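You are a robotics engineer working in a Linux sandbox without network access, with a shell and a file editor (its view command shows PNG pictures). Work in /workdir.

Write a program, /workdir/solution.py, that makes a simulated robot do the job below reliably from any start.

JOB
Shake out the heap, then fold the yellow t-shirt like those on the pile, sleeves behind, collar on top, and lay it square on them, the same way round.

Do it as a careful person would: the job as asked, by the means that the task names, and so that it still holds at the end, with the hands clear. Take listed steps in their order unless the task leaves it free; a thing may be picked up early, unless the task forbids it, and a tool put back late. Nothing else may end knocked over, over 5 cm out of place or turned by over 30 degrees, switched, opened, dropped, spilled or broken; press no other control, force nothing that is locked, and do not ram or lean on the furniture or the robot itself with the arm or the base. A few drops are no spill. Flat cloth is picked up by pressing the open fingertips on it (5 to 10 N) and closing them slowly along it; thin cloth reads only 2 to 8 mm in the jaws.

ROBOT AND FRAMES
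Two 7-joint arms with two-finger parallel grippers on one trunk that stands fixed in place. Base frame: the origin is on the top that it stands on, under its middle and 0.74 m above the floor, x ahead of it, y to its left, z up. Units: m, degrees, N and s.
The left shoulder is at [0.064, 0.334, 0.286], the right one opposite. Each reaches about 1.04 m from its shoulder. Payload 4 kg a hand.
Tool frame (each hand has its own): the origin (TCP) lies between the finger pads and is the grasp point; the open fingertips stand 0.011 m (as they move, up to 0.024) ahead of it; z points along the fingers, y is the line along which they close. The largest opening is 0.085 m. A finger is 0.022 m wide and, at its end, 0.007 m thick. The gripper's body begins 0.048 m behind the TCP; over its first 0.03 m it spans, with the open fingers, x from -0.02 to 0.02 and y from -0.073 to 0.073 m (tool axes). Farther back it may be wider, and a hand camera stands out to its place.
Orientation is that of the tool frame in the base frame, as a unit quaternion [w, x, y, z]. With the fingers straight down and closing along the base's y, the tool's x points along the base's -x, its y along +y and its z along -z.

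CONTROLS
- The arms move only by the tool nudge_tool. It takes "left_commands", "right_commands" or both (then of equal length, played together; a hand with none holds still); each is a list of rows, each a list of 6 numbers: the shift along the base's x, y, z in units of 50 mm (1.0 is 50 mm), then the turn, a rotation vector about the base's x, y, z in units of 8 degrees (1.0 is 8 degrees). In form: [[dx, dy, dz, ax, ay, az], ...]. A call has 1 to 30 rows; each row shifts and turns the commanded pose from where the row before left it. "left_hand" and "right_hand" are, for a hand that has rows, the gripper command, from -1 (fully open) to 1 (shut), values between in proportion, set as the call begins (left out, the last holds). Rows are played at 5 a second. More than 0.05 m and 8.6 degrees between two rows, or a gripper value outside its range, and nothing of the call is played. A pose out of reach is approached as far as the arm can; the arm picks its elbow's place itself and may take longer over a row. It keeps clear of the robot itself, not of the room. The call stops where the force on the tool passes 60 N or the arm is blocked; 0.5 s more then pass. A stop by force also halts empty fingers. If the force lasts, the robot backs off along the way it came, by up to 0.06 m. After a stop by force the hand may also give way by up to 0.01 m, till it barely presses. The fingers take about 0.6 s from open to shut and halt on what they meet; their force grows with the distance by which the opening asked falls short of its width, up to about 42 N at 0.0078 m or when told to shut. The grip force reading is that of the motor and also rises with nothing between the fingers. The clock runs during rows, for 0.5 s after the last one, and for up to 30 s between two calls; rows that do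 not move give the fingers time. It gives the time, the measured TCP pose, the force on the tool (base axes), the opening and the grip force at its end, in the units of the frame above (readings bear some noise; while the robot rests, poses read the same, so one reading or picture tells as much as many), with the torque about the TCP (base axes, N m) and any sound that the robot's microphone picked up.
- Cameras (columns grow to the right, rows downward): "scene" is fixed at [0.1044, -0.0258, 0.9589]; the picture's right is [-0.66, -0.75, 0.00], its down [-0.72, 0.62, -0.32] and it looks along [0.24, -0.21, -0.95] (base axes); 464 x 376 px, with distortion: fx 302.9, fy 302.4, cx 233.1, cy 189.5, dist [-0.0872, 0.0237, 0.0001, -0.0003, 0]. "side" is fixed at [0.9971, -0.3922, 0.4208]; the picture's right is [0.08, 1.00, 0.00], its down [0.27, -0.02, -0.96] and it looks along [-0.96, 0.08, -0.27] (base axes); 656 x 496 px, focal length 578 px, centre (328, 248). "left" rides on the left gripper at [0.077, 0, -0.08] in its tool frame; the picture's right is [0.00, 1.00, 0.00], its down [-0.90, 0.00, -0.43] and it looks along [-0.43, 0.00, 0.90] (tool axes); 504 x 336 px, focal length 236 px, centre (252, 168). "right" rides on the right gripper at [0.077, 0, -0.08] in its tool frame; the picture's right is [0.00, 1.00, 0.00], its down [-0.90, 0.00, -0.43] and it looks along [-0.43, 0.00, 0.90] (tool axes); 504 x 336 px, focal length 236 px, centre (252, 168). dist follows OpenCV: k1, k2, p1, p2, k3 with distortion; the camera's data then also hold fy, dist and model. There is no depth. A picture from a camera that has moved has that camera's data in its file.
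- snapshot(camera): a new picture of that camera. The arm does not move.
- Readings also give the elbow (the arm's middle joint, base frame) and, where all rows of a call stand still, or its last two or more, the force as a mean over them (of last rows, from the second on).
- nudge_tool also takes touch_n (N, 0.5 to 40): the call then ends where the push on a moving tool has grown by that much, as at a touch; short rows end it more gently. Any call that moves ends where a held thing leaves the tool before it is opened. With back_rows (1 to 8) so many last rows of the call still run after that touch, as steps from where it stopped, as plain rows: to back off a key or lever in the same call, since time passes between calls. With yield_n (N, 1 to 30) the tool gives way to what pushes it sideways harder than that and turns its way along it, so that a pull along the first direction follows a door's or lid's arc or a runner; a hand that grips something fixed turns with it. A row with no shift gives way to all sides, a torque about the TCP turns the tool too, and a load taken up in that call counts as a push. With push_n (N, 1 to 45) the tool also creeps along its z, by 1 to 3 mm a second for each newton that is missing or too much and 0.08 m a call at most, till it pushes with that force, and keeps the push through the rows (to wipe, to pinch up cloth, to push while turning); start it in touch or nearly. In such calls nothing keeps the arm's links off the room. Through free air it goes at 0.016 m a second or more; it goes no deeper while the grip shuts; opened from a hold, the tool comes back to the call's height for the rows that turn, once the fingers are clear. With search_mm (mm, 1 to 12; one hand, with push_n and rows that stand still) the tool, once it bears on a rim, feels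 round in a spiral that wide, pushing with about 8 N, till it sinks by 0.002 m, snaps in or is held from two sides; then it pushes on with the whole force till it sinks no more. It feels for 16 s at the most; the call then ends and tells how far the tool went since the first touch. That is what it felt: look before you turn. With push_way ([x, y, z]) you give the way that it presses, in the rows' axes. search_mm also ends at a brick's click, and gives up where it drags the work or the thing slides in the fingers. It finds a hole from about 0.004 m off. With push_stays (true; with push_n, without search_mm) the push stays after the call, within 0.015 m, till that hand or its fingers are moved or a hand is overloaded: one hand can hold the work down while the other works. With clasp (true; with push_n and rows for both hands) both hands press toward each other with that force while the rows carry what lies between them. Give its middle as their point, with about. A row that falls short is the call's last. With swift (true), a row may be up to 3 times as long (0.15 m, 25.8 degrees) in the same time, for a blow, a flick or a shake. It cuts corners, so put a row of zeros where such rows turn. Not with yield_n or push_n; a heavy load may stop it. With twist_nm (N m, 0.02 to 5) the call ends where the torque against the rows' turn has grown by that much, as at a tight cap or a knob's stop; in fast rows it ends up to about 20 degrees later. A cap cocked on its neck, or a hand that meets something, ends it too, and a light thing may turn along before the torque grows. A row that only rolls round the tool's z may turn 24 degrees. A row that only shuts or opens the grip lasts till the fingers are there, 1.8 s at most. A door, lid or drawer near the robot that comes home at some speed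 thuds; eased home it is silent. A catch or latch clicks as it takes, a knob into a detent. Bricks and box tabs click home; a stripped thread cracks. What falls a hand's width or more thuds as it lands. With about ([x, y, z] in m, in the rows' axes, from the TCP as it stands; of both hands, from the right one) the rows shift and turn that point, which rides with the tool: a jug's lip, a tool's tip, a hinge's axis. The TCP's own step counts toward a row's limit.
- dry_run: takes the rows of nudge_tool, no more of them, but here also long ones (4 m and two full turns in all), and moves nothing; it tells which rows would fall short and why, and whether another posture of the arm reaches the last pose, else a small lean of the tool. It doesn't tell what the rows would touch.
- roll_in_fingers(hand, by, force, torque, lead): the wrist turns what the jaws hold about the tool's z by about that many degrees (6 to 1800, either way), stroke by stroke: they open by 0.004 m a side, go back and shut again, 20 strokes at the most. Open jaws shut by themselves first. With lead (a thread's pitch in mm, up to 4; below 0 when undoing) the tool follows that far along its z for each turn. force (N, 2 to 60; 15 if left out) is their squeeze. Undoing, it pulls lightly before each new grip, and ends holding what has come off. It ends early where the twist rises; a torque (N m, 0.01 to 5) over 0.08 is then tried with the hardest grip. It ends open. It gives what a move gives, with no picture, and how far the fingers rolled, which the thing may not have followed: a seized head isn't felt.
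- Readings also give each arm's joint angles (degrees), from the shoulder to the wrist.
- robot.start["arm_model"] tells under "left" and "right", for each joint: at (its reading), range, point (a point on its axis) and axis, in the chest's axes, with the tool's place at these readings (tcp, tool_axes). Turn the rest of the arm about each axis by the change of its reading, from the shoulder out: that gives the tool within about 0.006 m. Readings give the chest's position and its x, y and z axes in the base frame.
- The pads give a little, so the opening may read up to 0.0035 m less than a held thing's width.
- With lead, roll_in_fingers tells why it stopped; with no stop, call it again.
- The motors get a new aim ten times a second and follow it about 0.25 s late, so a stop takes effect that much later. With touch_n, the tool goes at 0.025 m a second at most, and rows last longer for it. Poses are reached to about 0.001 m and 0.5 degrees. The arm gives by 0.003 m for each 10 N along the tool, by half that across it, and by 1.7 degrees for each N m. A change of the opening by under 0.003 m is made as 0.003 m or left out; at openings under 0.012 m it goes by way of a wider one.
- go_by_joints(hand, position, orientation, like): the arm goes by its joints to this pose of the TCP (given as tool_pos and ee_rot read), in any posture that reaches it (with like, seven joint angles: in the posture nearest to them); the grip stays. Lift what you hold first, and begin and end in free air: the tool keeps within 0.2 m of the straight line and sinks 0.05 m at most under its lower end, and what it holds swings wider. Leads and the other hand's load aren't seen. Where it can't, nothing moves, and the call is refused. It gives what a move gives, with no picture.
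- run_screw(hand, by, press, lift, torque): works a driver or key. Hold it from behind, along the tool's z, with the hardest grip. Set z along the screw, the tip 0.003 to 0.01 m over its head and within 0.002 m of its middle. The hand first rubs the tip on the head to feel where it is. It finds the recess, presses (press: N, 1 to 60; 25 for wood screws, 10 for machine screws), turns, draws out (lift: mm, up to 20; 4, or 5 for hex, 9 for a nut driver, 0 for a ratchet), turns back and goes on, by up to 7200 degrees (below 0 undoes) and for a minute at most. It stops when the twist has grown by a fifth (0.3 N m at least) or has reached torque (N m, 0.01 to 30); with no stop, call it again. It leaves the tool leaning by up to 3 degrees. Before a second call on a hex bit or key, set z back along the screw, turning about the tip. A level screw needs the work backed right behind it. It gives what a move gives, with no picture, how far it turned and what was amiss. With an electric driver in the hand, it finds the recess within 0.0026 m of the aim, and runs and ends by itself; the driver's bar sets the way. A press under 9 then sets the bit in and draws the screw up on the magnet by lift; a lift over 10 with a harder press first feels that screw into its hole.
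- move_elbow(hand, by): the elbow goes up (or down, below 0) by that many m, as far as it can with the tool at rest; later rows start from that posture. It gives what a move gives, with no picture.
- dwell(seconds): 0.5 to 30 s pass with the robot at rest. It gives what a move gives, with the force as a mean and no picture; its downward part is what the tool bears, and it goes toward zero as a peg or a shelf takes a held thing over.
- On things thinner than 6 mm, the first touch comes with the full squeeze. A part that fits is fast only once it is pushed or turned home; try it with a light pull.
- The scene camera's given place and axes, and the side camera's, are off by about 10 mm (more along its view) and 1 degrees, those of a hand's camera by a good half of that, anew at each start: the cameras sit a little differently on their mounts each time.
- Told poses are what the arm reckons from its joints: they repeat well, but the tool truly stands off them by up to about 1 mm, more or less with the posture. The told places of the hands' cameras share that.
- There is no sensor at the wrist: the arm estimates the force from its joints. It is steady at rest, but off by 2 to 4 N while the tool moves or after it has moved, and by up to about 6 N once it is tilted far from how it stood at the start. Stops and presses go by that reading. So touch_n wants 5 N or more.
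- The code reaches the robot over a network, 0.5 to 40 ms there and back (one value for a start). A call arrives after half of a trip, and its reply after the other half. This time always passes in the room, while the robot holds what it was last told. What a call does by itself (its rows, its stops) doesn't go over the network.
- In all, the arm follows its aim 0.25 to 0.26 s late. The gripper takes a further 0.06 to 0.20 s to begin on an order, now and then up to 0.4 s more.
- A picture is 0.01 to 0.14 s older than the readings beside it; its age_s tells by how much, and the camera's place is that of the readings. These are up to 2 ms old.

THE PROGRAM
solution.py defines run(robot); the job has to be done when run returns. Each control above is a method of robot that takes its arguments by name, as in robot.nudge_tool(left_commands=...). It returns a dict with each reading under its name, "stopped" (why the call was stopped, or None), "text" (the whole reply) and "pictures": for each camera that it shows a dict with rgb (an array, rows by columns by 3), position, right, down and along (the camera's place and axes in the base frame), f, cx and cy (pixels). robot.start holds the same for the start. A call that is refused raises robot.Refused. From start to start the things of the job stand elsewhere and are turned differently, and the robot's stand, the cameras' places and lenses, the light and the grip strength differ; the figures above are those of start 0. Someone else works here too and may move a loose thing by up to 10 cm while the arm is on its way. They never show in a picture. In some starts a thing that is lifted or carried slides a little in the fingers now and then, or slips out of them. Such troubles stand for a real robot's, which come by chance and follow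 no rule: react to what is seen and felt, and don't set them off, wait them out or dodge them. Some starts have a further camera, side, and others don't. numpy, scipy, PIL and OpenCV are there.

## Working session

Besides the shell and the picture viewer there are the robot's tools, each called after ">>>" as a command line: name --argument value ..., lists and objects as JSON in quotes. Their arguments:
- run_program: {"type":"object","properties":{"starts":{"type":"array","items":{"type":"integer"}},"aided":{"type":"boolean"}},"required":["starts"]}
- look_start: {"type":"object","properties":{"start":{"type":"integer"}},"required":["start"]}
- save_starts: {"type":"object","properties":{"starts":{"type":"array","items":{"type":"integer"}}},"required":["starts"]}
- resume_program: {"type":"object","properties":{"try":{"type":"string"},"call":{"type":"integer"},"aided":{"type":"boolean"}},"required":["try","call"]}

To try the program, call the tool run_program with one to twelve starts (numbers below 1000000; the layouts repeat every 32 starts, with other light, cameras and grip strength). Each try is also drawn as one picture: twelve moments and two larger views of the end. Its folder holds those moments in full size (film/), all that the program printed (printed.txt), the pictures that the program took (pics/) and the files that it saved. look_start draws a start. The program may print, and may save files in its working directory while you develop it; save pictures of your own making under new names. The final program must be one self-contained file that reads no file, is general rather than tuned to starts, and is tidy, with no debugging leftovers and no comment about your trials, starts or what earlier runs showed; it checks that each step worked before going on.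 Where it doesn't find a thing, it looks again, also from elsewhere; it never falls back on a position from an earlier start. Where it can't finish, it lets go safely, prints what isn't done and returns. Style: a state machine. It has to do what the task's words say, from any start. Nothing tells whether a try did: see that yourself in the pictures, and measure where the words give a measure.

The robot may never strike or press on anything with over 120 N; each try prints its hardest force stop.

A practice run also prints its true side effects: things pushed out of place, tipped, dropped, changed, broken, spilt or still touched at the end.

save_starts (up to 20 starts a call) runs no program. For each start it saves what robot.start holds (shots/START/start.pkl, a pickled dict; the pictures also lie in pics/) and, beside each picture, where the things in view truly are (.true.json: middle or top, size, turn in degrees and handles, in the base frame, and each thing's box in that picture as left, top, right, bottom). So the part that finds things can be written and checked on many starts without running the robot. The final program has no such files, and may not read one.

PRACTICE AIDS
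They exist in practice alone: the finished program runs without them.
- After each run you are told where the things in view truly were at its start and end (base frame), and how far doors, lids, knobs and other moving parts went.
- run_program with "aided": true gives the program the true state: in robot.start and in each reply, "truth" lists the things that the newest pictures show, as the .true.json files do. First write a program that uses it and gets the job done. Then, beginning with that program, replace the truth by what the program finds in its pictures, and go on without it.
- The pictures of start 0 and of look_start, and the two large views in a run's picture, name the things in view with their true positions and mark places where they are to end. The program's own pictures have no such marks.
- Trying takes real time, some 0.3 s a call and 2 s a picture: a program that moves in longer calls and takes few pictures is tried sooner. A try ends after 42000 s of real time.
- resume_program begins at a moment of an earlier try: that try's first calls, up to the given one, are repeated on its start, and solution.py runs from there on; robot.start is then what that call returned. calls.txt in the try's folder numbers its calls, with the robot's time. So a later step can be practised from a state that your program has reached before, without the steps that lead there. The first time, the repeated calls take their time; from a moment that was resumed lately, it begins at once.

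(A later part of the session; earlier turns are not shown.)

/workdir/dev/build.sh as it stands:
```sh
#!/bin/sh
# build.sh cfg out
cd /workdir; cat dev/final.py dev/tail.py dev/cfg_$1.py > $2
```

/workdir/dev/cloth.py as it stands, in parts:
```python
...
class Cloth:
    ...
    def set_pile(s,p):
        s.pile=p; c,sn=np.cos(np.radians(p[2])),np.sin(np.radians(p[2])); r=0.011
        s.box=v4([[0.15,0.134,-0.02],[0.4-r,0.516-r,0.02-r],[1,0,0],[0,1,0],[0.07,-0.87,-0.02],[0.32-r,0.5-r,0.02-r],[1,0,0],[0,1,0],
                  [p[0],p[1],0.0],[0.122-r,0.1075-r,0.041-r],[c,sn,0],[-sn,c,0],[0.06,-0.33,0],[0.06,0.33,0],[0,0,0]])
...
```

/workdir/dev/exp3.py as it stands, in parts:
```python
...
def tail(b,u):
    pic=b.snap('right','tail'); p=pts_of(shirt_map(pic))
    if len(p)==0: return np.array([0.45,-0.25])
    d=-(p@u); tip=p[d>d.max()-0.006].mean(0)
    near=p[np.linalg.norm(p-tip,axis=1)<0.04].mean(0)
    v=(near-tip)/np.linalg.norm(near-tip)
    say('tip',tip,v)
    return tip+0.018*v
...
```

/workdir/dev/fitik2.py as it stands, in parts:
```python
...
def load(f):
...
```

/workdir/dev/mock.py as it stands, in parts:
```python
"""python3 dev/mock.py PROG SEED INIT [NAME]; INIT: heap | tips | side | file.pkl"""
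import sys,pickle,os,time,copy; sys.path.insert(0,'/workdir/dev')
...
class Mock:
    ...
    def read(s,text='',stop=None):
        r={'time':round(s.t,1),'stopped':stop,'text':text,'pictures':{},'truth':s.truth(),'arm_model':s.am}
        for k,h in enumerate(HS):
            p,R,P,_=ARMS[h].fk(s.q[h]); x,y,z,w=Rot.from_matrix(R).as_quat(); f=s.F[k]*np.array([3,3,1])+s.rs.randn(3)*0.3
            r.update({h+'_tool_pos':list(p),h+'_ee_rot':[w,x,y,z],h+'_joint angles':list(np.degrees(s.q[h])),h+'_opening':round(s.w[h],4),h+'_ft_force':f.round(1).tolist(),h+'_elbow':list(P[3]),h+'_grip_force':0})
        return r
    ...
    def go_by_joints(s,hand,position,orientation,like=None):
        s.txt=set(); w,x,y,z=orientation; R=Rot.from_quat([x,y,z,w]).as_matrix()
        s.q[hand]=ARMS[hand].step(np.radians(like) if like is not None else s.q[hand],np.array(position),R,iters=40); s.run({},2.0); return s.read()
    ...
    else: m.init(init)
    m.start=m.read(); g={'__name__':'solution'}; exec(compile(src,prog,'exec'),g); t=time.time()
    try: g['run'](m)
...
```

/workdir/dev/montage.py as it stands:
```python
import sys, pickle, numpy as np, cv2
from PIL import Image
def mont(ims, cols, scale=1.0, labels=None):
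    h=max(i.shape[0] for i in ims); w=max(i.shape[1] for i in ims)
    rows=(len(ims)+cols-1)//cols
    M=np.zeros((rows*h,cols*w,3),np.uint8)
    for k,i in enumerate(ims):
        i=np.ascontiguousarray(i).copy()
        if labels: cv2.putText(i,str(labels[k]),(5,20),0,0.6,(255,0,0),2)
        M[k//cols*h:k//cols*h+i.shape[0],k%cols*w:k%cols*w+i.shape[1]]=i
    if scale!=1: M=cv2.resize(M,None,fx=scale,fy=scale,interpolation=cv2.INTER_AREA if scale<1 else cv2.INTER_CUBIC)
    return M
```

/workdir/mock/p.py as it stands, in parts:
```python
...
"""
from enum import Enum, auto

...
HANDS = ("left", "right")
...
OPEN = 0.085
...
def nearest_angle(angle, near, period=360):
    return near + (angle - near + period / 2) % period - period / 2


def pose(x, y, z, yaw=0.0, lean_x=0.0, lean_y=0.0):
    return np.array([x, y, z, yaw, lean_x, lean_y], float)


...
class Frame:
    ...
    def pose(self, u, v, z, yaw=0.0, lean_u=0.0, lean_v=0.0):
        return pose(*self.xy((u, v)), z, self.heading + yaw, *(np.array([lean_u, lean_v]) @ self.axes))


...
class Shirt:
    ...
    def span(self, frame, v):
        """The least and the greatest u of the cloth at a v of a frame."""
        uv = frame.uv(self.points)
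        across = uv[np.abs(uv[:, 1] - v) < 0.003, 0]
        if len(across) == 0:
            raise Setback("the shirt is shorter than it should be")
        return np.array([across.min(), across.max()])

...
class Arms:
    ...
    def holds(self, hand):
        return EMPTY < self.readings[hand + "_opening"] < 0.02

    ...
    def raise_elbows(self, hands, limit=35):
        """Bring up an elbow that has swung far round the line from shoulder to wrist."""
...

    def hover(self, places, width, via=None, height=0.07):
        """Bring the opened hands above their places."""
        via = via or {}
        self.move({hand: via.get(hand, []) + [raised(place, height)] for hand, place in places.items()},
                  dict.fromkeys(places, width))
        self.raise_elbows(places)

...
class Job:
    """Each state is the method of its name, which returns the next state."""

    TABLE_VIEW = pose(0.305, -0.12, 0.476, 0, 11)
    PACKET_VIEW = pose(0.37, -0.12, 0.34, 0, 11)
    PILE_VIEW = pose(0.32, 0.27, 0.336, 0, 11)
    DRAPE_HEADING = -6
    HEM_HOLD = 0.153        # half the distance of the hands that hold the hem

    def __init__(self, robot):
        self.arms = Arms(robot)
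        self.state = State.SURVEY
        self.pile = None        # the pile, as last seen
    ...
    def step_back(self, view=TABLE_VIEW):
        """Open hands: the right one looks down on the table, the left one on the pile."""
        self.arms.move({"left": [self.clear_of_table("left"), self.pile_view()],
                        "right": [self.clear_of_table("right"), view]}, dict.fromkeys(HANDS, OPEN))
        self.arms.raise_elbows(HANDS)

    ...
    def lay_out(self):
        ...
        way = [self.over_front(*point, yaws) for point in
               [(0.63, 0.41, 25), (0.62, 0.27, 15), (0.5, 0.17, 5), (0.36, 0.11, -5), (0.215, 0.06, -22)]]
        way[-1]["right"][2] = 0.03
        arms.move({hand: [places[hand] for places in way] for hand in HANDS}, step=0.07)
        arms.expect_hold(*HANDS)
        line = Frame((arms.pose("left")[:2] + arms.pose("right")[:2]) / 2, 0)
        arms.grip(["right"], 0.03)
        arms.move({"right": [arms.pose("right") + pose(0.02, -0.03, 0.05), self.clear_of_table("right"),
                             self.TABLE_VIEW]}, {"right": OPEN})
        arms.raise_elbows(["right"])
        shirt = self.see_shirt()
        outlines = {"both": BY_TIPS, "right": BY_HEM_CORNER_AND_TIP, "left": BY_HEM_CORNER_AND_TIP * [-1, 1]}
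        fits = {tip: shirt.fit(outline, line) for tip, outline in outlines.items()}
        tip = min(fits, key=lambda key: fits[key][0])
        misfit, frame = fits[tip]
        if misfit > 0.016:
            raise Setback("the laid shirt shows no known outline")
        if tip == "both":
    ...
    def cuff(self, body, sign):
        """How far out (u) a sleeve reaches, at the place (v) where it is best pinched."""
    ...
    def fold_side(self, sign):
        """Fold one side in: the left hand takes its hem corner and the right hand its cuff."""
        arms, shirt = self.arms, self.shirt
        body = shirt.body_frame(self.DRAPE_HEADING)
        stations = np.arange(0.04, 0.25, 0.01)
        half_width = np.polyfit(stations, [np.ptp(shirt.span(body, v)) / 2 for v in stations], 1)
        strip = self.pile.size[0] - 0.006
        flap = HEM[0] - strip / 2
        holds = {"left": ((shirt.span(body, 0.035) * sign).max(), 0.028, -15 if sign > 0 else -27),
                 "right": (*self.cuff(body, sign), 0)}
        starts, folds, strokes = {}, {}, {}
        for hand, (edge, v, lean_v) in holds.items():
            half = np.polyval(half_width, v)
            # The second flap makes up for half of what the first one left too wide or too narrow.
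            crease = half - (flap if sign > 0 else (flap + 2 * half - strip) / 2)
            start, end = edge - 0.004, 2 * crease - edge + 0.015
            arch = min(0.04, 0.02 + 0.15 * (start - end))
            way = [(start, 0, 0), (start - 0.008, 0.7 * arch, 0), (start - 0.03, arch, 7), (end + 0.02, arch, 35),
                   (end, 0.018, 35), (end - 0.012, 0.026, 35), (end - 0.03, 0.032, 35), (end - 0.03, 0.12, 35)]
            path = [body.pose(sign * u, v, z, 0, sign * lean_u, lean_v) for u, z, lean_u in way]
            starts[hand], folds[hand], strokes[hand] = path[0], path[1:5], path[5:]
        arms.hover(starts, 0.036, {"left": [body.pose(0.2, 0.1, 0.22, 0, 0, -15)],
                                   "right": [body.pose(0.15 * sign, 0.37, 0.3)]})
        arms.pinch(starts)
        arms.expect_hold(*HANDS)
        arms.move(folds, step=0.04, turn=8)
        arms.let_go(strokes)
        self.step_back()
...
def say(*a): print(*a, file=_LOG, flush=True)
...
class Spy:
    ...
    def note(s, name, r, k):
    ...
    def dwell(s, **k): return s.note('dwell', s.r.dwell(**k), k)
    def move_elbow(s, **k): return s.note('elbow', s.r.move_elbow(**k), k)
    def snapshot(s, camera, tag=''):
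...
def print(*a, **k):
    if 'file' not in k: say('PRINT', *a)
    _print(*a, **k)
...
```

```bash
cd /workdir; awk '/STATE PICK_UP/{f=1} /STATE FOLD_LEFT/{f=0} f' runs/m2/log.txt | grep -v "snap\|truth\|pile\|>" | cut -c1-150 | awk 'NR<75 || NR>170'
```

```text
STATE PICK_UP t 2.7 face_up False span None grabs 0
4 PICK_UP nudge 7  t 4.6 real 14 stop None
      l [0.32, 0.27, 0.336] [0, 11, 0] 0.085 [-0.5, 0.0, -0.1] [37, -16, 14, 111, 8, 75, -25] e [-0.03, 0.4, 0.69]
      r [0.52, -0.33, 0.3] [90, 0, 88] 0.085 [0.5, 0.6, 0.0] [-32, 54, 7, 80, -65, 117, 143] e [0.35, -0.52, 0.53]
5 PICK_UP nudge 7 left_hand=-0.18 t 6.5 real 19 stop None
      l [0.323, -0.245, 0.08] [3, 0, 0] 0.05 [-0.1, 0.6, -0.0] [63, 54, -7, 58, 6, 68, -72] e [0.22, 0.03, 0.53]
      r [0.52, -0.33, 0.3] [90, 0, 88] 0.085 [0.2, 0.3, -0.2] [-32, 54, 7, 80, -65, 117, 143] e [0.35, -0.52, 0.53]
6 PICK_UP nudge 9 touch_n=6 t 8.8 real 24 stop None
      l [0.323, -0.245, -0.005] [3, 0, 0] 0.05 [0.1, 0.1, 0.3] [63, 61, -6, 61, 6, 58, -72] e [0.23, 0.01, 0.49]
      r [0.52, -0.33, 0.3] [90, 0, 88] 0.085 [0.0, 0.6, 0.5] [-32, 54, 7, 80, -65, 117, 143] e [0.35, -0.52, 0.53]
7 PICK_UP nudge 1 push_n=7 left_hand=1 t 10.8 real 28 stop None
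      l [0.323, -0.245, -0.001] [3, 0, 0] 0.01 [0.2, 0.1, -0.4] [63, 60, -6, 61, 6, 59, -72] e [0.23, 0.01, 0.5]
      r [0.52, -0.33, 0.3] [90, 0, 88] 0.085 [-0.2, 0.3, -0.1] [-32, 54, 7, 80, -65, 117, 143] e [0.35, -0.52, 0.53]
8 PICK_UP nudge 11  t 13.5 real 33 stop None
      l [0.44, 0.0, 0.64] [-90, 0, -88] 0.01 [0.0, -0.6, -0.5] [-21, 11, -26, 89, -84, 85, 99] e [0.13, 0.36, 0.7]
      r [0.52, -0.33, 0.3] [90, 0, 88] 0.085 [0.0, -0.1, 0.4] [-32, 54, 7, 80, -65, 117, 143] e [0.35, -0.52, 0.53]
9 PICK_UP nudge 6  t 15.2 real 37 stop None
      l [0.44, 0.0, 0.64] [-90, 0, -88] 0.01 [-0.4, 0.3, -0.5] [-22, 11, -26, 89, -84, 85, 99] e [0.13, 0.37, 0.7]
      r [0.52, -0.33, 0.3] [90, 0, 88] 0.085 [-0.0, 0.1, 0.0] [-32, 54, 7, 80, -65, 117, 143] e [0.35, -0.52, 0.53]
STATE REGRASP t 15.2 face_up False span None grabs 0
10 REGRASP nudge 2 right_hand=-1 t 16.1 real 38 stop None
      l [0.44, -0.0, 0.64] [-90, 0, -88] 0.01 [-0.2, 0.2, -0.5] [-22, 11, -26, 89, -84, 85, 99] e [0.13, 0.37, 0.7]
      r [0.54, -0.16, 0.25] [90, 0, 98] 0.085 [0.3, 0.0, 0.4] [-20, 62, -2, 93, -76, 104, 155] e [0.41, -0.46, 0.49]
11 REGRASP dwell 0  t 16.7 real 39 stop None
      l [0.44, -0.0, 0.64] [-90, 0, -88] 0.01 [0.0, 0.1, -1.4] [-22, 11, -26, 89, -84, 85, 99] e [0.13, 0.37, 0.7]
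      r [0.54, -0.16, 0.25] [90, 0, 98] 0.085 [-0.2, -0.3, 0.1] [-20, 62, -2, 93, -76, 104, 155] e [0.41, -0.46, 0.49]
13 REGRASP nudge 1 right_hand=-1 t 17.4 real 41 stop None
      l [0.44, 0.0, 0.69] [-90, 0, -88] 0.01 [0.2, 0.1, -0.5] [-22, 11, -26, 80, -83, 86, 90] e [0.13, 0.36, 0.7]
      r [0.54, -0.16, 0.22] [90, 0, 98] 0.085 [0.4, -0.3, -0.5] [-19, 65, -1, 92, -75, 104, 157] e [0.42, -0.46, 0.46]
14 REGRASP dwell 0  t 18.0 real 42 stop None
      l [0.44, 0.0, 0.69] [-90, 0, -88] 0.01 [0.1, -0.0, -0.2] [-22, 11, -26, 80, -83, 86, 90] e [0.13, 0.36, 0.7]
      r [0.54, -0.16, 0.22] [90, 0, 98] 0.085 [-0.0, 0.3, 0.0] [-19, 65, -1, 92, -75, 104, 157] e [0.42, -0.46, 0.46]
16 REGRASP nudge 3  t 19.1 real 44 stop None
      l [0.44, 0.0, 0.69] [-90, 0, -88] 0.01 [-0.3, -0.1, -0.4] [-22, 11, -26, 80, -83, 86, 90] e [0.13, 0.36, 0.7]
      r [0.34, -0.16, 0.22] [90, 0, 98] 0.085 [-0.1, -0.0, 0.0] [-49, 66, -24, 126, -53, 74, 175] e [0.31, -0.62, 0.46]
18 REGRASP nudge 2  t 20.0 real 46 stop None
      l [0.44, 0.0, 0.69] [-90, 0, -88] 0.01 [-0.1, -0.2, -0.6] [-22, 11, -26, 80, -83, 86, 90] e [0.13, 0.36, 0.7]
      r [0.44, -0.16, 0.22] [90, 0, 98] 0.085 [-0.1, 0.0, 0.0] [-42, 67, -27, 110, -58, 80, 162] e [0.34, -0.59, 0.45]
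20 REGRASP nudge 7  t 21.9 real 49 stop None
      l [0.44, 0.0, 0.69] [-90, 0, -88] 0.01 [0.3, -0.3, -0.7] [-22, 11, -26, 80, -83, 86, 90] e [0.13, 0.36, 0.7]
      r [0.452, 0.044, 0.287] [90, 0, 100] 0.085 [-0.1, 0.2, -0.3] [-25, 67, -48, 115, -83, 57, 170] e [0.41, -0.5, 0.45]
21 REGRASP nudge 1 right_hand=1 t 23.8 real 52 stop None
      l [0.44, 0.0, 0.69] [-90, 0, -88] 0.01 [0.2, 0.1, -0.3] [-22, 11, -26, 80, -83, 86, 90] e [0.13, 0.36, 0.7]
      r [0.452, 0.044, 0.287] [90, 0, 100] 0.0057 [-0.3, -0.4, 0.0] [-25, 67, -48, 115, -83, 57, 170] e [0.41, -0.5, 0.45]
22 REGRASP nudge 5  t 25.3 real 55 stop None
      l [0.44, 0.13, 0.6] [-90, 0, -88] 0.01 [0.0, -0.1, -0.0] [-35, 15, -20, 91, -79, 103, 106] e [0.14, 0.4, 0.69]
      r [0.44, -0.13, 0.6] [90, 0, 88] 0.0057 [-0.1, 0.9, 0.2] [-58, 22, -54, 90, -70, 91, 103] e [0.13, -0.46, 0.68]
23 REGRASP nudge 2 left_hand=-1 t 26.2 real 57 stop None
      l [0.44, 0.2, 0.57] [-90, 0, -88] 0.085 [-0.1, 0.5, -0.1] [-40, 20, -17, 90, -74, 111, 111] e [0.16, 0.42, 0.68]
      r [0.44, -0.13, 0.68] [90, 0, 88] 0.0057 [0.3, -0.9, -0.9] [-57, 19, -55, 78, -72, 94, 89] e [0.13, -0.45, 0.68]
STATE REGRASP t 26.2 face_up False span None grabs 1
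24 REGRASP nudge 4 left_hand=-1 t 27.5 real 59 stop None
      l [0.54, 0.16, 0.25] [-90, 0, -98] 0.085 [-0.7, 0.4, 0.2] [-28, 63, -16, 92, -69, 94, 151] e [0.39, 0.51, 0.48]
      r [0.44, -0.0, 0.8] [90, 0, 88] 0.0057 [0.3, -0.2, -0.2] [-34, 18, -55, 56, -67, 78, 66] e [0.16, -0.41, 0.69]
25 REGRASP dwell 0  t 28.1 real 59 stop None
      l [0.54, 0.16, 0.25] [-90, 0, -98] 0.085 [-0.5, 0.5, 0.2] [-28, 63, -16, 92, -69, 94, 151] e [0.39, 0.51, 0.48]
      r [0.44, -0.0, 0.8] [90, 0, 88] 0.0057 [-0.1, -0.3, -0.7] [-34, 18, -55, 56, -67, 78, 66] e [0.16, -0.41, 0.69]
27 REGRASP nudge 3  t 29.2 real 61 stop None
      l [0.34, 0.16, 0.25] [-90, 0, -98] 0.085 [-0.0, -0.1, -0.3] [-46, 60, -21, 128, -56, 80, 175] e [0.31, 0.59, 0.5]
      r [0.44, -0.0, 0.8] [90, 0, 88] 0.0057 [0.1, -0.1, -0.7] [-34, 18, -55, 56, -67, 78, 66] e [0.16, -0.41, 0.69]
29 REGRASP nudge 2  t 30.1 real 63 stop None
      l [0.44, 0.16, 0.25] [-90, 0, -98] 0.085 [0.2, -0.2, -0.4] [-39, 61, -24, 111, -61, 84, 162] e [0.34, 0.57, 0.49]
      r [0.44, -0.0, 0.8] [90, 0, 88] 0.0057 [-0.1, 0.3, -0.9] [-34, 18, -55, 56, -67, 78, 66] e [0.16, -0.41, 0.69]
31 REGRASP nudge 7  t 32.0 real 65 stop None
      l [0.428, -0.023, 0.375] [-90, 0, -100] 0.085 [-0.1, 0.3, -0.4] [-24, 47, -40, 121, -89, 71, 162] e [0.34, 0.46, 0.58]
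      r [0.44, -0.0, 0.8] [90, 0, 88] 0.0057 [-0.4, -0.2, -0.6] [-34, 18, -55, 56, -67, 78, 66] e [0.16, -0.41, 0.69]
32 REGRASP nudge 1 left_hand=1 t 33.9 real 70 stop None
      l [0.428, -0.023, 0.375] [-90, 0, -100] 0.01 [0.0, -0.3, -0.2] [-24, 47, -40, 121, -89, 71, 162] e [0.34, 0.46, 0.58]
      r [0.44, -0.0, 0.8] [90, 0, 88] 0.0057 [0.2, 0.4, -1.2] [-34, 18, -55, 56, -67, 78, 66] e [0.16, -0.41, 0.69]
33 REGRASP nudge 4  t 35.2 real 73 stop None
      l [0.44, 0.136, 0.6] [-90, 0, -88] 0.01 [-0.7, -0.6, -0.3] [-49, 18, -39, 90, -74, 98, 105] e [0.14, 0.43, 0.69]
      r [0.44, -0.136, 0.6] [90, 0, 88] 0.0057 [0.1, 0.2, -0.3] [-59, 22, -55, 90, -69, 91, 103] e [0.13, -0.47, 0.68]
34 REGRASP nudge 2 right_hand=-1 t 36.1 real 75 stop None
      l [0.44, 0.136, 0.68] [-90, 0, -88] 0.01 [0.3, -0.2, -1.1] [-49, 16, -40, 78, -78, 100, 91] e [0.13, 0.42, 0.69]
      l [0.54, 0.15, 0.47] [-90, 20, -20] 0.0021 [0.1, -1.1, -0.0] [-27, 14, -52, 68, 1, 76, 68] e [0.15, 0.38, 0.69]
      r [0.54, -0.345, 0.47] [90, 20, 20] 0.0036 [0.0, 0.8, -0.2] [-56, 18, -57, 66, -5, 85, 93] e [0.12, -0.44, 0.69]
STATE LAY_OUT t 76.2 face_up False span 0.49499999999483424 grabs 6
78 LAY_OUT nudge 4  t 77.5 real 135 stop None
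      l [0.54, 0.15, 0.47] [-90, 20, -20] 0.0021 [-0.5, -1.0, -0.3] [-27, 15, -53, 68, 1, 76, 68] e [0.15, 0.38, 0.69]
      r [0.54, -0.345, 0.47] [90, 20, 20] 0.0036 [-0.6, 1.6, -0.3] [-57, 19, -58, 66, -5, 85, 92] e [0.12, -0.44, 0.69]
79 LAY_OUT nudge 14  t 80.8 real 138 stop None
      l [0.215, 0.15, 0.06] [-90, -22, -20] 0.0021 [0.4, -1.2, -0.0] [-21, 40, -48, 135, 4, 30, 64] e [0.31, 0.43, 0.61]
      r [0.215, -0.345, 0.03] [90, -22, 20] 0.0036 [0.4, 1.2, -0.2] [-51, 42, -37, 132, 17, 41, 91] e [0.23, -0.55, 0.6]
80 LAY_OUT nudge 1 right_hand=0.29 t 81.5 real 138 stop None
      l [0.215, 0.15, 0.06] [-90, -22, -20] 0.0021 [-0.1, -0.3, 0.1] [-21, 40, -48, 135, 4, 30, 64] e [0.31, 0.43, 0.61]
      r [0.215, -0.345, 0.03] [90, -22, 20] 0.03 [-0.1, 0.2, 0.1] [-51, 42, -37, 132, 17, 41, 91] e [0.23, -0.55, 0.6]
81 LAY_OUT nudge 8 right_hand=-1 t 83.6 real 140 stop None
      l [0.215, 0.15, 0.06] [-90, -22, -20] 0.0021 [0.1, 0.0, -0.8] [-21, 40, -48, 135, 4, 30, 64] e [0.31, 0.43, 0.61]
      r [0.305, -0.12, 0.476] [0, 11, 0] 0.085 [0.0, -0.4, -0.2] [-77, -38, -49, 74, -38, 117, 10] e [-0.01, -0.07, 0.61]
      # POLE right
82 LAY_OUT elbow 0  t 84.6 real 140 stop None
      l [0.215, 0.15, 0.06] [-90, -22, -20] 0.0021 [0.0, -0.6, -0.3] [-21, 40, -48, 135, 4, 30, 64] e [0.31, 0.43, 0.61]
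      r [0.305, -0.12, 0.476] [0, 11, 0] 0.085 [-0.2, -0.0, 0.5] [7, -3, -38, 74, 6, 100, -44] e [0.04, -0.34, 0.71]
STATE TAKE_TIPS t 84.6 face_up True span 0.49499999999483424 grabs 6
84 TAKE_TIPS nudge 6 right_hand=0.11 t 86.3 real 142 stop None
      l [0.215, 0.15, 0.06] [-90, -22, -20] 0.0021 [-0.2, -0.1, 0.1] [-21, 40, -48, 135, 4, 30, 64] e [0.31, 0.43, 0.61]
      r [0.502, -0.185, 0.08] [60, 0, 0] 0.038 [0.2, 0.0, -0.5] [-1, 39, -29, 99, 24, 49, 21] e [0.32, -0.34, 0.62]
86 TAKE_TIPS nudge 3  t 87.4 real 143 stop None
      l [0.215, 0.15, 0.06] [-90, -22, -20] 0.0021 [-0.0, -0.1, -0.1] [-21, 40, -48, 135, 4, 30, 64] e [0.31, 0.43, 0.61]
      r [0.512, -0.185, 0.003] [60, 0, 0] 0.038 [-0.7, 0.6, -0.1] [2, 47, -25, 100, 29, 40, 18] e [0.36, -0.33, 0.58]
87 TAKE_TIPS nudge 3 push_n=7 t 88.6 real 144 stop None
      l [0.215, 0.15, 0.06] [-90, -22, -20] 0.0021 [-0.0, 0.0, -0.5] [-21, 40, -48, 135, 4, 30, 64] e [0.31, 0.43, 0.61]
      r [0.512, -0.185, 0.001] [60, 0, 0] 0.038 [-0.1, 0.3, -0.0] [2, 47, -25, 100, 29, 40, 18] e [0.37, -0.33, 0.57]
88 TAKE_TIPS nudge 1 push_n=7 right_hand=1 t 90.6 real 146 stop None
      l [0.215, 0.15, 0.06] [-90, -22, -20] 0.0021 [0.6, -0.3, 0.5] [-21, 40, -48, 135, 4, 30, 64] e [0.31, 0.43, 0.61]
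      r [0.512, -0.185, 0.001] [60, 0, 0] 0.0036 [-0.4, 0.4, -0.4] [2, 47, -25, 100, 29, 40, 18] e [0.37, -0.33, 0.57]
89 TAKE_TIPS nudge 7  t 92.5 real 148 stop None
      l [0.54, 0.074, 0.47] [-90, 20, -20] 0.0021 [-0.1, -1.0, -0.5] [-16, 20, -61, 64, 15, 77, 52] e [0.19, 0.38, 0.68]
      r [0.54, -0.374, 0.47] [60, 20, 20] 0.0036 [-0.0, 0.9, -0.6] [-52, 17, -45, 64, -11, 87, 69] e [0.13, -0.43, 0.69]
STATE LAY_OUT t 92.5 face_up True span 0.44763749740626946 grabs 6
90 LAY_OUT nudge 4  t 93.8 real 149 stop None
      l [0.54, 0.074, 0.47] [-90, 20, -20] 0.0021 [0.1, -0.8, -0.2] [-16, 20, -61, 64, 15, 77, 52] e [0.19, 0.38, 0.68]
      r [0.54, -0.374, 0.47] [60, 20, 20] 0.0036 [0.4, 1.5, -1.0] [-53, 17, -46, 64, -11, 87, 69] e [0.13, -0.43, 0.69]
91 LAY_OUT nudge 14  t 97.1 real 151 stop None
      l [0.215, 0.074, 0.06] [-90, -22, -20] 0.0021 [0.1, -0.3, -0.3] [-11, 46, -55, 130, 15, 27, 40] e [0.35, 0.39, 0.58]
      r [0.215, -0.374, 0.03] [60, -22, 20] 0.0036 [0.1, 0.8, -0.2] [-50, 40, -28, 130, 12, 43, 72] e [0.23, -0.54, 0.61]
92 LAY_OUT nudge 1 right_hand=0.29 t 97.8 real 151 stop None
      l [0.215, 0.074, 0.06] [-90, -22, -20] 0.0021 [-0.3, -0.2, -0.4] [-11, 46, -55, 130, 15, 27, 40] e [0.35, 0.39, 0.58]
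      r [0.215, -0.374, 0.03] [60, -22, 20] 0.03 [0.1, -0.2, 0.0] [-50, 40, -28, 130, 12, 43, 72] e [0.23, -0.54, 0.61]
93 LAY_OUT nudge 8 right_hand=-1 t 99.9 real 153 stop None
      l [0.215, 0.074, 0.06] [-90, -22, -20] 0.0021 [-0.2, -0.1, -0.0] [-11, 46, -55, 130, 15, 27, 40] e [0.35, 0.39, 0.58]
      r [0.305, -0.12, 0.476] [0, 11, 0] 0.085 [0.1, 0.6, -0.5] [-72, -34, -53, 74, -33, 112, 4] e [-0.02, -0.11, 0.63]
94 LAY_OUT elbow 0  t 100.9 real 153 stop None
      l [0.215, 0.074, 0.06] [-90, -22, -20] 0.0021 [0.2, -0.2, -0.4] [-11, 46, -55, 130, 15, 27, 40] e [0.35, 0.39, 0.58]
      r [0.305, -0.12, 0.476] [0, 11, 0] 0.085 [0.2, -0.0, -0.1] [8, -3, -38, 74, 6, 100, -44] e [0.04, -0.34, 0.71]
STATE TAKE_HEM t 100.9 face_up False span 0.44763749740626946 grabs 6
96 TAKE_HEM nudge 1 left_hand=0.29 t 101.6 real 154 stop None
      l [0.215, 0.074, 0.06] [-90, -22, -20] 0.03 [-0.3, 0.2, -0.2] [-11, 46, -55, 130, 15, 27, 40] e [0.35, 0.39, 0.58]
      r [0.305, -0.12, 0.476] [0, 11, 0] 0.085 [-0.3, 0.2, 0.4] [8, -3, -38, 74, 6, 100, -44] e [0.04, -0.34, 0.71]
97 TAKE_HEM nudge 8 left_hand=0.11 right_hand=0.11 t 103.7 real 154 stop None
      l [0.527, 0.011, 0.08] [-45, 0, 0] 0.038 [-0.3, 0.0, 0.2] [20, 49, -27, 76, 23, 61, -6] e [0.36, 0.23, 0.57]
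      r [0.526, -0.306, 0.08] [45, 0, 0] 0.038 [-0.3, -0.3, -0.2] [-11, 37, -21, 99, 17, 48, 28] e [0.31, -0.38, 0.62]
100 TAKE_HEM nudge 3  t 104.8 real 155 stop None
      l [0.532, 0.006, 0.003] [-45, 0, 0] 0.038 [0.5, 0.1, 0.1] [22, 56, -25, 77, 26, 52, -7] e [0.38, 0.21, 0.53]
      r [0.532, -0.308, 0.003] [45, 0, 0] 0.038 [-0.1, 0.1, 0.3] [-8, 45, -17, 100, 20, 38, 25] e [0.35, -0.38, 0.58]
101 TAKE_HEM nudge 3 push_n=7 t 106.0 real 155 stop None
      l [0.532, -0.006, 0.001] [-45, 0, 0] 0.038 [-0.2, -0.4, 0.4] [23, 56, -25, 76, 26, 53, -8] e [0.38, 0.2, 0.52]
      r [0.532, -0.296, 0.001] [45, 0, 0] 0.038 [0.1, 0.5, 0.3] [-7, 45, -17, 100, 20, 37, 24] e [0.35, -0.37, 0.58]
102 TAKE_HEM nudge 1 push_n=7 left_hand=1 right_hand=1 t 108.0 real 156 stop None
      l [0.532, -0.006, 0.001] [-45, 0, 0] 0.0027 [-0.1, -2.1, -0.9] [23, 56, -25, 76, 26, 53, -8] e [0.38, 0.2, 0.52]
      r [0.532, -0.296, 0.001] [45, 0, 0] 0.0033 [0.0, 1.8, 0.1] [-7, 45, -17, 100, 20, 37, 24] e [0.35, -0.37, 0.58]
103 TAKE_HEM nudge 8  t 110.1 real 157 stop None
      l [0.516, 0.012, 0.5] [-96, 35, -4] 0.0027 [-0.2, -4.5, -0.5] [22, 17, -40, 62, 38, 83, 40] e [0.17, 0.29, 0.69]
      r [0.484, -0.292, 0.5] [84, 35, -4] 0.0033 [0.3, 4.2, -0.3] [-32, -10, -34, 85, -1, 69, 81] e [-0.01, -0.29, 0.7]
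104 TAKE_HEM nudge 4  t 111.4 real 158 stop None
      l [0.516, 0.012, 0.5] [-96, 35, -4] 0.0027 [-1.1, -4.6, -1.0] [22, 17, -40, 62, 38, 83, 40] e [0.17, 0.29, 0.69]
      r [0.484, -0.292, 0.5] [84, 35, -4] 0.0033 [0.1, 5.1, -0.2] [-33, -11, -34, 85, -1, 69, 81] e [-0.01, -0.29, 0.7]
STATE DRAPE t 111.4 face_up False span 0.44763749740626946 grabs 6
105 DRAPE nudge 16  t 115.1 real 161 stop None
      l [0.175, 0.026, 0.018] [-141, -33, 3] 0.0027 [0.4, -3.8, -0.2] [13, 63, -56, 107, 27, 55, 61] e [0.42, 0.25, 0.48]
      r [0.144, -0.273, 0.018] [129, -33, 3] 0.0033 [0.7, 3.9, -0.4] [-22, 49, -42, 139, 30, 38, 81] e [0.35, -0.46, 0.57]
106 DRAPE nudge 1 left_hand=0.44 right_hand=0.44 t 115.8 real 161 stop None
      l [0.175, 0.026, 0.018] [-141, -33, 3] 0.024 [-0.3, -0.3, -0.4] [13, 63, -56, 107, 27, 55, 61] e [0.42, 0.25, 0.48]
      r [0.144, -0.273, 0.018] [129, -33, 3] 0.024 [-0.2, -0.7, 0.3] [-22, 49, -42, 139, 30, 38, 81] e [0.35, -0.46, 0.57]
107 DRAPE nudge 4  t 117.1 real 161 stop None
      l [0.149, 0.057, 0.1] [-141, -36, 4] 0.024 [-0.5, -0.2, -0.3] [6, 55, -65, 111, 20, 62, 61] e [0.4, 0.3, 0.53]
      r [0.111, -0.299, 0.1] [129, -36, 4] 0.024 [0.3, -0.3, 0.3] [-38, 36, -56, 141, 17, 54, 93] e [0.25, -0.49, 0.63]
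      # OWNBASE right
108 DRAPE nudge 9 left_hand=-1 right_hand=-1 t 119.4 real 161 stop None
      l [0.315, 0.202, 0.336] [0, 11, 0] 0.085 [-0.5, 0.3, 0.1] [-33, -18, -45, 107, -11, 75, -11] e [-0.06, 0.26, 0.69]
      r [0.305, -0.12, 0.476] [0, 11, 0] 0.085 [0.5, 0.5, -0.2] [-77, -38, -49, 74, -38, 117, 10] e [-0.01, -0.07, 0.61]
      # OWNBASE right
      # POLE right
109 DRAPE elbow 0  t 120.4 real 161 stop None
      l [0.315, 0.202, 0.336] [0, 11, 0] 0.085 [-0.1, 0.4, -0.1] [-33, -18, -45, 107, -11, 75, -11] e [-0.06, 0.26, 0.69]
      r [0.305, -0.12, 0.476] [0, 11, 0] 0.085 [0.3, -0.5, 0.3] [7, -3, -38, 74, 6, 100, -44] e [0.04, -0.34, 0.71]
```

```bash
cd /workdir; python3 - <<'E'
import re
s=open('dev/final.py').read()
s=s.replace('''    def hover(self, places, width, via=None, height=0.07):''','''    def unwind(self, hands):
        """Undo the twist that an upright upper arm gathers between its first and third joints."""
        self.raise_elbows(hands)
        for hand in hands:
            angles = list(self.readings[hand + "_joint angles"])
            if abs(angles[2]) > 30 and abs(angles[1]) < 25:
                angles[:3] = nearest_angle(angles[0] - angles[2], 0), 0, 0
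                with suppress(self.robot.Refused):
                    self.readings = self.robot.go_by_joints(hand=hand, position=self.readings[hand + "_tool_pos"],
                                                            orientation=self.readings[hand + "_ee_rot"], like=angles)

    def hover(self, places, width, via=None, height=0.07):''')
s=s.replace('from enum import Enum, auto','from contextlib import suppress\nfrom enum import Enum, auto')
s=s.replace('''dict.fromkeys(HANDS, OPEN))
        self.arms.raise_elbows(HANDS)''','''dict.fromkeys(HANDS, OPEN))
        self.arms.unwind(HANDS)''')
s=s.replace('''{"right": OPEN})
        arms.raise_elbows(["right"])''','''{"right": OPEN})
        arms.unwind(["right"])''')
s=s.replace("TABLE_VIEW = pose(0.305, -0.12, 0.476, 0, 11)","TABLE_VIEW = pose(0.38, -0.13, 0.445, 0, 5)")
s=s.replace("PACKET_VIEW = pose(0.37, -0.12, 0.34, 0, 11)","PACKET_VIEW = pose(0.4, -0.13, 0.33, 0, 7)")
s=s.replace('''        holds = {"left": ((shirt.span(body, 0.035) * sign).max(), 0.028, -15 if sign > 0 else -27),
                 "right": (*self.cuff(body, sign), 0)}''','''        holds = {"left": ((shirt.span(body, 0.035) * sign).max(), 0.028), "right": self.cuff(body, sign)}
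        # Leans along the shirt, at the start and at the end, that keep the two arms apart.
        leans = {"left": (-15, -15), "right": (0, 0)} if sign > 0 else {"left": (-27, -12), "right": (0, -12)}''')
s=s.replace("for hand, (edge, v, lean_v) in holds.items():","for hand, (edge, v) in holds.items():")
s=s.replace('''            path = [body.pose(sign * u, v, z, 0, sign * lean_u, lean_v) for u, z, lean_u in way]''','''            path = [body.pose(sign * u, v, z, 0, sign * lean, np.interp(lean, (0, 35), leans[hand]))
                    for u, z, lean in way]''')
open('dev/final.py','w').write(s)
t=open('dev/tail.py').read()
t=t.replace("    def move_elbow(s, **k)","    def go_by_joints(s, **k):\n        try: return s.note('joints', s.r.go_by_joints(**k), k)\n        except s.Refused as e: s.n += 1; say(s.n, 'REFUSED', e); raise\n    def move_elbow(s, **k)")
open('dev/tail.py','w').write(t)
m=open('dev/mock.py').read()
m=m.replace("    m.start=m.read(); g=","    if os.environ.get('PILE'): m.c.set_pile(eval(os.environ['PILE']))\n    m.start=m.read(); g=")
open('dev/mock.py','w').write(m)
E
grep -n "set_pile" -A6 dev/cloth.py | head -30; dev/build.sh mock mock/p.py; RESUME=1 STORE=h3 python3 dev/mock.py /workdir/mock/p.py 2 h2_TAKE_HEM.pkl m3; grep -v "snap\|truth\|pile\|>" runs/m3/log.txt | awk '/STATE DRAPE/{f=1} f' | grep -A3 -E "joints|elbow|FOLD_RIGHT|DRAPE" | cut -c1-150 | head -120
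```

```text
243:        s.par=f32([s.RHO*9.81*lgb**3/s.m*1.2,0.5,mu,muc,1.0,2.5,1.0,0.0015,2e-4,0.05,float(os.environ.get('KY',0.2)),float(os.environ.get('KM',1.5))]); s.pl=np.zeros(len(BEN),np.float32); s.set_pile(pile); s.alloc(); s.bad=np.zeros(N,np.int32); s.k=0
244-    def alloc(s):
245-        M=len(EDG); z=lambda *n:np.zeros(n,np.int32); f=lambda *n:np.zeros(n,np.float32)
246-        s.w=dict(mid=f(M,4),key=z(M),start=z(8194),order=z(M),srt=f(M,4),VT=z(2*MAXP),EE=z(2*MAXP),ci=z(4*MAXC),cw=f(6*MAXC),cn=f(MAXC,4))
247-    def __getstate__(s): return {k:v for k,v in s.__dict__.items() if k!='w'}
248-    def __setstate__(s,d): s.__dict__.update(d); s.alloc()
249:    def set_pile(s,p):
250-        s.pile=p; c,sn=np.cos(np.radians(p[2])),np.sin(np.radians(p[2])); r=0.011
251-        s.box=v4([[0.15,0.134,-0.02],[0.4-r,0.516-r,0.02-r],[1,0,0],[0,1,0],[0.07,-0.87,-0.02],[0.32-r,0.5-r,0.02-r],[1,0,0],[0,1,0],
252-                  [p[0],p[1],0.0],[0.122-r,0.1075-r,0.041-r],[c,sn,0],[-sn,c,0],[0.06,-0.33,0],[0.06,0.33,0],[0,0,0]])
253-    def tick(s):
254-        "10 ms"
255-        w=s.w; s.frc[:]=0; s.th[:]=s.th0; s.th[s.att>=0]=0.0005
INSPECT: the shirt does not lie square on the pile.
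halted at RECOVER
m3 sim 183 real 68 x -0.144 0.054 (-.122 .122) y -0.134 0.116 (.1075) z 0.014 0.081 neck [-0.035 -0.009  0.058]
[(117.1, 'OWNBASE right'), (119.4, 'OWNBASE right')]
STATE DRAPE t 111.4 face_up False span 0.44763749740626946 grabs 6
11 DRAPE nudge 16  t 115.1 real 10 stop None
      l [0.175, 0.026, 0.018] [-141, -33, 3] 0.0027 [-0.4, -3.9, -0.3] [13, 63, -56, 107, 27, 55, 61] e [0.42, 0.25, 0.48]
      r [0.144, -0.273, 0.018] [129, -33, 3] 0.0033 [0.8, 3.3, 0.2] [-22, 49, -42, 139, 30, 38, 81] e [0.35, -0.46, 0.56]
12 DRAPE nudge 1 left_hand=0.44 right_hand=0.44 t 115.8 real 11 stop None
      l [0.175, 0.026, 0.018] [-141, -33, 3] 0.024 [-0.5, 0.3, 0.1] [13, 63, -56, 107, 27, 55, 61] e [0.42, 0.25, 0.48]
      r [0.144, -0.273, 0.018] [129, -33, 3] 0.024 [0.5, 0.5, -0.2] [-22, 49, -42, 139, 30, 38, 81] e [0.35, -0.46, 0.56]
13 DRAPE nudge 4  t 117.1 real 11 stop None
      l [0.149, 0.057, 0.1] [-141, -36, 4] 0.024 [-0.1, 0.4, -0.1] [6, 55, -65, 111, 20, 62, 61] e [0.4, 0.3, 0.53]
      r [0.111, -0.299, 0.1] [129, -36, 4] 0.024 [0.3, -0.5, 0.3] [-38, 36, -56, 141, 18, 54, 93] e [0.25, -0.49, 0.63]
      # OWNBASE right
14 DRAPE nudge 9 left_hand=-1 right_hand=-1 t 119.4 real 11 stop None
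      l [0.315, 0.202, 0.336] [0, 11, 0] 0.085 [0.3, -0.7, 0.1] [-33, -18, -45, 107, -11, 75, -11] e [-0.06, 0.26, 0.69]
      r [0.38, -0.13, 0.445] [0, 5, 0] 0.085 [-0.1, 0.1, -0.2] [-12, 14, -64, 69, 17, 101, -47] e [0.15, -0.36, 0.7]
      # OWNBASE right
15 DRAPE joints 0  t 121.4 real 11 stop None
      l [0.315, 0.202, 0.336] [0, 11, 0] 0.085 [-0.3, -0.4, -0.1] [20, -11, -10, 107, 4, 74, -31] e [-0.02, 0.36, 0.7]
      r [0.38, -0.13, 0.445] [0, 5, 0] 0.085 [-0.0, -0.1, -0.1] [-12, 14, -64, 69, 17, 101, -47] e [0.15, -0.36, 0.7]
16 DRAPE joints 0  t 123.4 real 11 stop None
      l [0.315, 0.202, 0.336] [0, 11, 0] 0.085 [-0.6, 0.0, 0.2] [20, -11, -10, 107, 4, 74, -31] e [-0.02, 0.36, 0.7]
      r [0.38, -0.13, 0.445] [0, 5, 0] 0.085 [-0.2, -0.2, -0.2] [42, 6, 10, 70, 2, 99, -33] e [0.1, -0.3, 0.7]
STATE FOLD_LEFT t 123.4 face_up False span 0.44763749740626946 grabs 6
--
27 FOLD_LEFT joints 0  t 137.0 real 17 stop None
      l [0.316, 0.202, 0.336] [0, 11, 0] 0.085 [-0.5, 0.2, -0.1] [40, -11, 5, 108, 8, 75, -36] e [0.0, 0.39, 0.7]
      r [0.38, -0.13, 0.445] [0, 5, 0] 0.085 [0.2, 0.0, 0.4] [38, 6, 5, 70, 2, 99, -33] e [0.1, -0.31, 0.7]
STATE FOLD_RIGHT t 137.0 face_up False span 0.44763749740626946 grabs 6
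29 FOLD_RIGHT nudge 9 left_hand=0.15 right_hand=0.15 t 139.3 real 17 stop None
      l [0.159, -0.276, 0.07] [-3, -27, 2] 0.036 [-0.4, 0.1, -0.0] [66, 62, -6, 49, -19, 81, -60] e [0.22, -0.01, 0.48]
      r [0.471, -0.342, 0.07] [-3, 0, 0] 0.036 [-0.2, -0.3, 0.3] [9, 31, 15, 111, -12, 40, 10] e [0.28, -0.3, 0.65]
30 FOLD_RIGHT nudge 2  t 140.2 real 17 stop None
      l [0.159, -0.276, 0.008] [-3, -27, 2] 0.036 [-0.2, -0.2, 0.1] [66, 67, -6, 51, -20, 75, -58] e [0.23, -0.02, 0.45]
      r [0.471, -0.342, 0.003] [-3, 0, 0] 0.036 [-0.4, 0.3, -0.5] [6, 39, 12, 114, -15, 29, 13] e [0.32, -0.31, 0.61]
31 FOLD_RIGHT nudge 3 push_n=7 t 141.4 real 17 stop None
      l [0.156, -0.275, 0.002] [-3, -27, 2] 0.036 [0.1, -0.3, -0.1] [66, 67, -6, 52, -20, 74, -58] e [0.22, -0.02, 0.45]
      r [0.471, -0.342, 0.001] [-3, 0, 0] 0.036 [-0.2, -0.2, -0.0] [6, 39, 12, 114, -15, 29, 13] e [0.33, -0.31, 0.61]
32 FOLD_RIGHT nudge 1 push_n=7 left_hand=1 right_hand=1 t 143.4 real 19 stop None
      l [0.156, -0.275, 0.002] [-3, -27, 2] 0.0039 [-0.2, -0.3, -0.6] [66, 67, -6, 52, -20, 74, -58] e [0.22, -0.02, 0.45]
      r [0.471, -0.342, 0.001] [-3, 0, 0] 0.0033 [0.1, -0.4, 0.2] [6, 39, 12, 114, -15, 29, 13] e [0.33, -0.31, 0.61]
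33 FOLD_RIGHT nudge 7  t 145.3 real 21 stop None
      l [0.165, -0.187, 0.018] [-3, -14, -34] 0.0039 [0.3, 0.2, -0.8] [31, 56, -45, 119, -33, -8, -17] e [0.36, 0.16, 0.53]
      r [0.482, -0.158, 0.018] [-3, -14, -34] 0.0033 [-0.2, 0.1, -0.1] [49, 64, 28, 69, -3, 81, -31] e [0.32, -0.05, 0.47]
34 FOLD_RIGHT nudge 1 left_hand=0.44 right_hand=0.44 t 146.0 real 21 stop None
      l [0.165, -0.187, 0.018] [-3, -14, -34] 0.024 [-0.1, -0.2, -0.2] [31, 56, -45, 119, -33, -8, -17] e [0.36, 0.16, 0.53]
      r [0.482, -0.158, 0.018] [-3, -14, -34] 0.024 [0.1, 0.5, 0.3] [49, 64, 28, 69, -3, 81, -31] e [0.32, -0.05, 0.47]
35 FOLD_RIGHT nudge 4  t 147.3 real 22 stop None
      l [0.167, -0.157, 0.12] [-3, -14, -34] 0.024 [0.0, 0.5, -0.1] [28, 35, -43, 121, -37, 9, -20] e [0.28, 0.22, 0.63]
      r [0.483, -0.128, 0.12] [-3, -14, -34] 0.024 [-0.1, -0.5, -0.3] [50, 58, 29, 60, -1, 95, -30] e [0.29, -0.06, 0.51]
36 FOLD_RIGHT nudge 6 left_hand=-1 right_hand=-1 t 149.0 real 22 stop None
      l [0.316, 0.202, 0.336] [0, 11, 0] 0.085 [0.3, 0.2, -0.0] [20, -11, -10, 107, 4, 74, -31] e [-0.02, 0.36, 0.7]
      r [0.38, -0.13, 0.445] [0, 5, 0] 0.085 [-0.2, 0.2, 0.1] [59, 6, 30, 71, -1, 99, -30] e [0.09, -0.29, 0.7]
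STATE FOLD_HALF t 149.0 face_up False span 0.44763749740626946 grabs 6
--
61 INSPECT joints 0  t 182.7 real 66 stop None
      l [0.316, 0.202, 0.336] [0, 11, 0] 0.085 [0.3, -0.4, -0.5] [27, -11, -5, 108, 5, 74, -33] e [-0.01, 0.37, 0.7]
      r [0.38, -0.13, 0.445] [0, 5, 0] 0.085 [-0.3, -0.1, -0.3] [14, 8, -25, 69, 6, 100, -37] e [0.11, -0.32, 0.7]
STATE RECOVER t 182.7 face_up False span 0.44763749740626946 grabs 6
```

```bash
cd /workdir; python3 dev/ort.py 5 650 0.05 0.62 -0.42 0.12 m3:5,6,7,10 2>&1 | tail -1; python3 - <<'E'
import pickle
L=pickle.load(open('/workdir/runs/m3/log.pkl','rb')); print([(i,l[0],l[1]) for i,l in enumerate(L)])
E
grep ">" runs/m3/log.txt
```

```text
[(0, 'TAKE_HEM', 'right'), (1, 'TAKE_HEM', 'left'), (2, 'TAKE_HEM', 'right'), (3, 'DRAPE', 'left'), (4, 'DRAPE', 'right'), (5, 'FOLD_LEFT', 'right'), (6, 'FOLD_RIGHT', 'right'), (7, 'FOLD_HALF', 'left'), (8, 'FOLD_HALF', 'right'), (9, 'FOLD_HALF', 'right'), (10, 'STACK', 'left'), (11, 'INSPECT', 'left'), (12, 'RECOVERend', 'side'), (13, 'RECOVERend', 'scene')]
   > corner (array([0.536, 0.02 ]), 'near', array([0.54 , 0.035]), 45)
   > corner (array([ 0.535, -0.315]), 'near', array([ 0.54 , -0.315]), -45)
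   > corner (array([0.554, 0.016]), 'near', array([0.536, 0.02 ]), 45)
   > corner (array([ 0.55 , -0.318]), 'near', array([ 0.535, -0.315]), -45)
   > rectangle ('[0.336, 0.202] 6.7', array([0.216, 0.245]))
   > body_frame ('[0.142, -0.117] -4.9', [(-170, 159), (-167, 169), (-169, 167), (-169, 170), (-167, 168), (-172, 188), (-202, 216), (-214, 214)], 'print', np.False_)
   > cuff [0.222 0.333]
   > cuff [0.215 0.342]
   > body_frame ('[0.142, -0.117] -4.9', [(-170, 159), (-167, 169), (-169, 167), (-169, 170), (-167, 168), (-172, 188), (-202, 216), (-214, 214)], 'print', np.False_)
   > cuff [0.222 0.333]
   > body_frame ('[0.139, -0.154] -3.5', [(-125, 117), (-124, 124), (-125, 127), (-124, 124), (-125, 125), (-128, 122), (-158, 123), (-172, 122), (97, 107)], 'print', np.False_)
   > body_frame ('[0.139, -0.154] -3.4', [(-125, 117), (-124, 124), (-125, 127), (-124, 124), (-125, 125), (-128, 122), (-159, 123), (-172, 122), (97, 107)], 'print', np.False_)
   > cuff [0.172 0.343]
   > body_frame ('[0.143, -0.133] -4.1', [(-88, 92), (-92, 94), (-93, 95), (-93, 93), (-94, 94), (-92, 94), (-90, 91), (-89, 91), (-79, 74)], 'print', np.False_)
   > body_frame ('[0.143, -0.133] -4.1', [(-88, 92), (-92, 94), (-93, 95), (-93, 93), (-93, 94), (-92, 94), (-90, 91), (-89, 91), (-79, 74)], 'print', np.False_)
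   > collar_frame [0.496, -0.153] -4.1
   > rectangle ('[0.336, 0.202] 6.7', array([0.216, 0.246]))
   > rectangle ('[0.39, -0.146] -4.3', array([0.202, 0.221]))
   > corner (array([ 0.506, -0.064]), 'near', array([ 0.49 , -0.052]), 41)
   > corner (array([ 0.474, -0.25 ]), 'near', array([ 0.475, -0.253]), -49)
```

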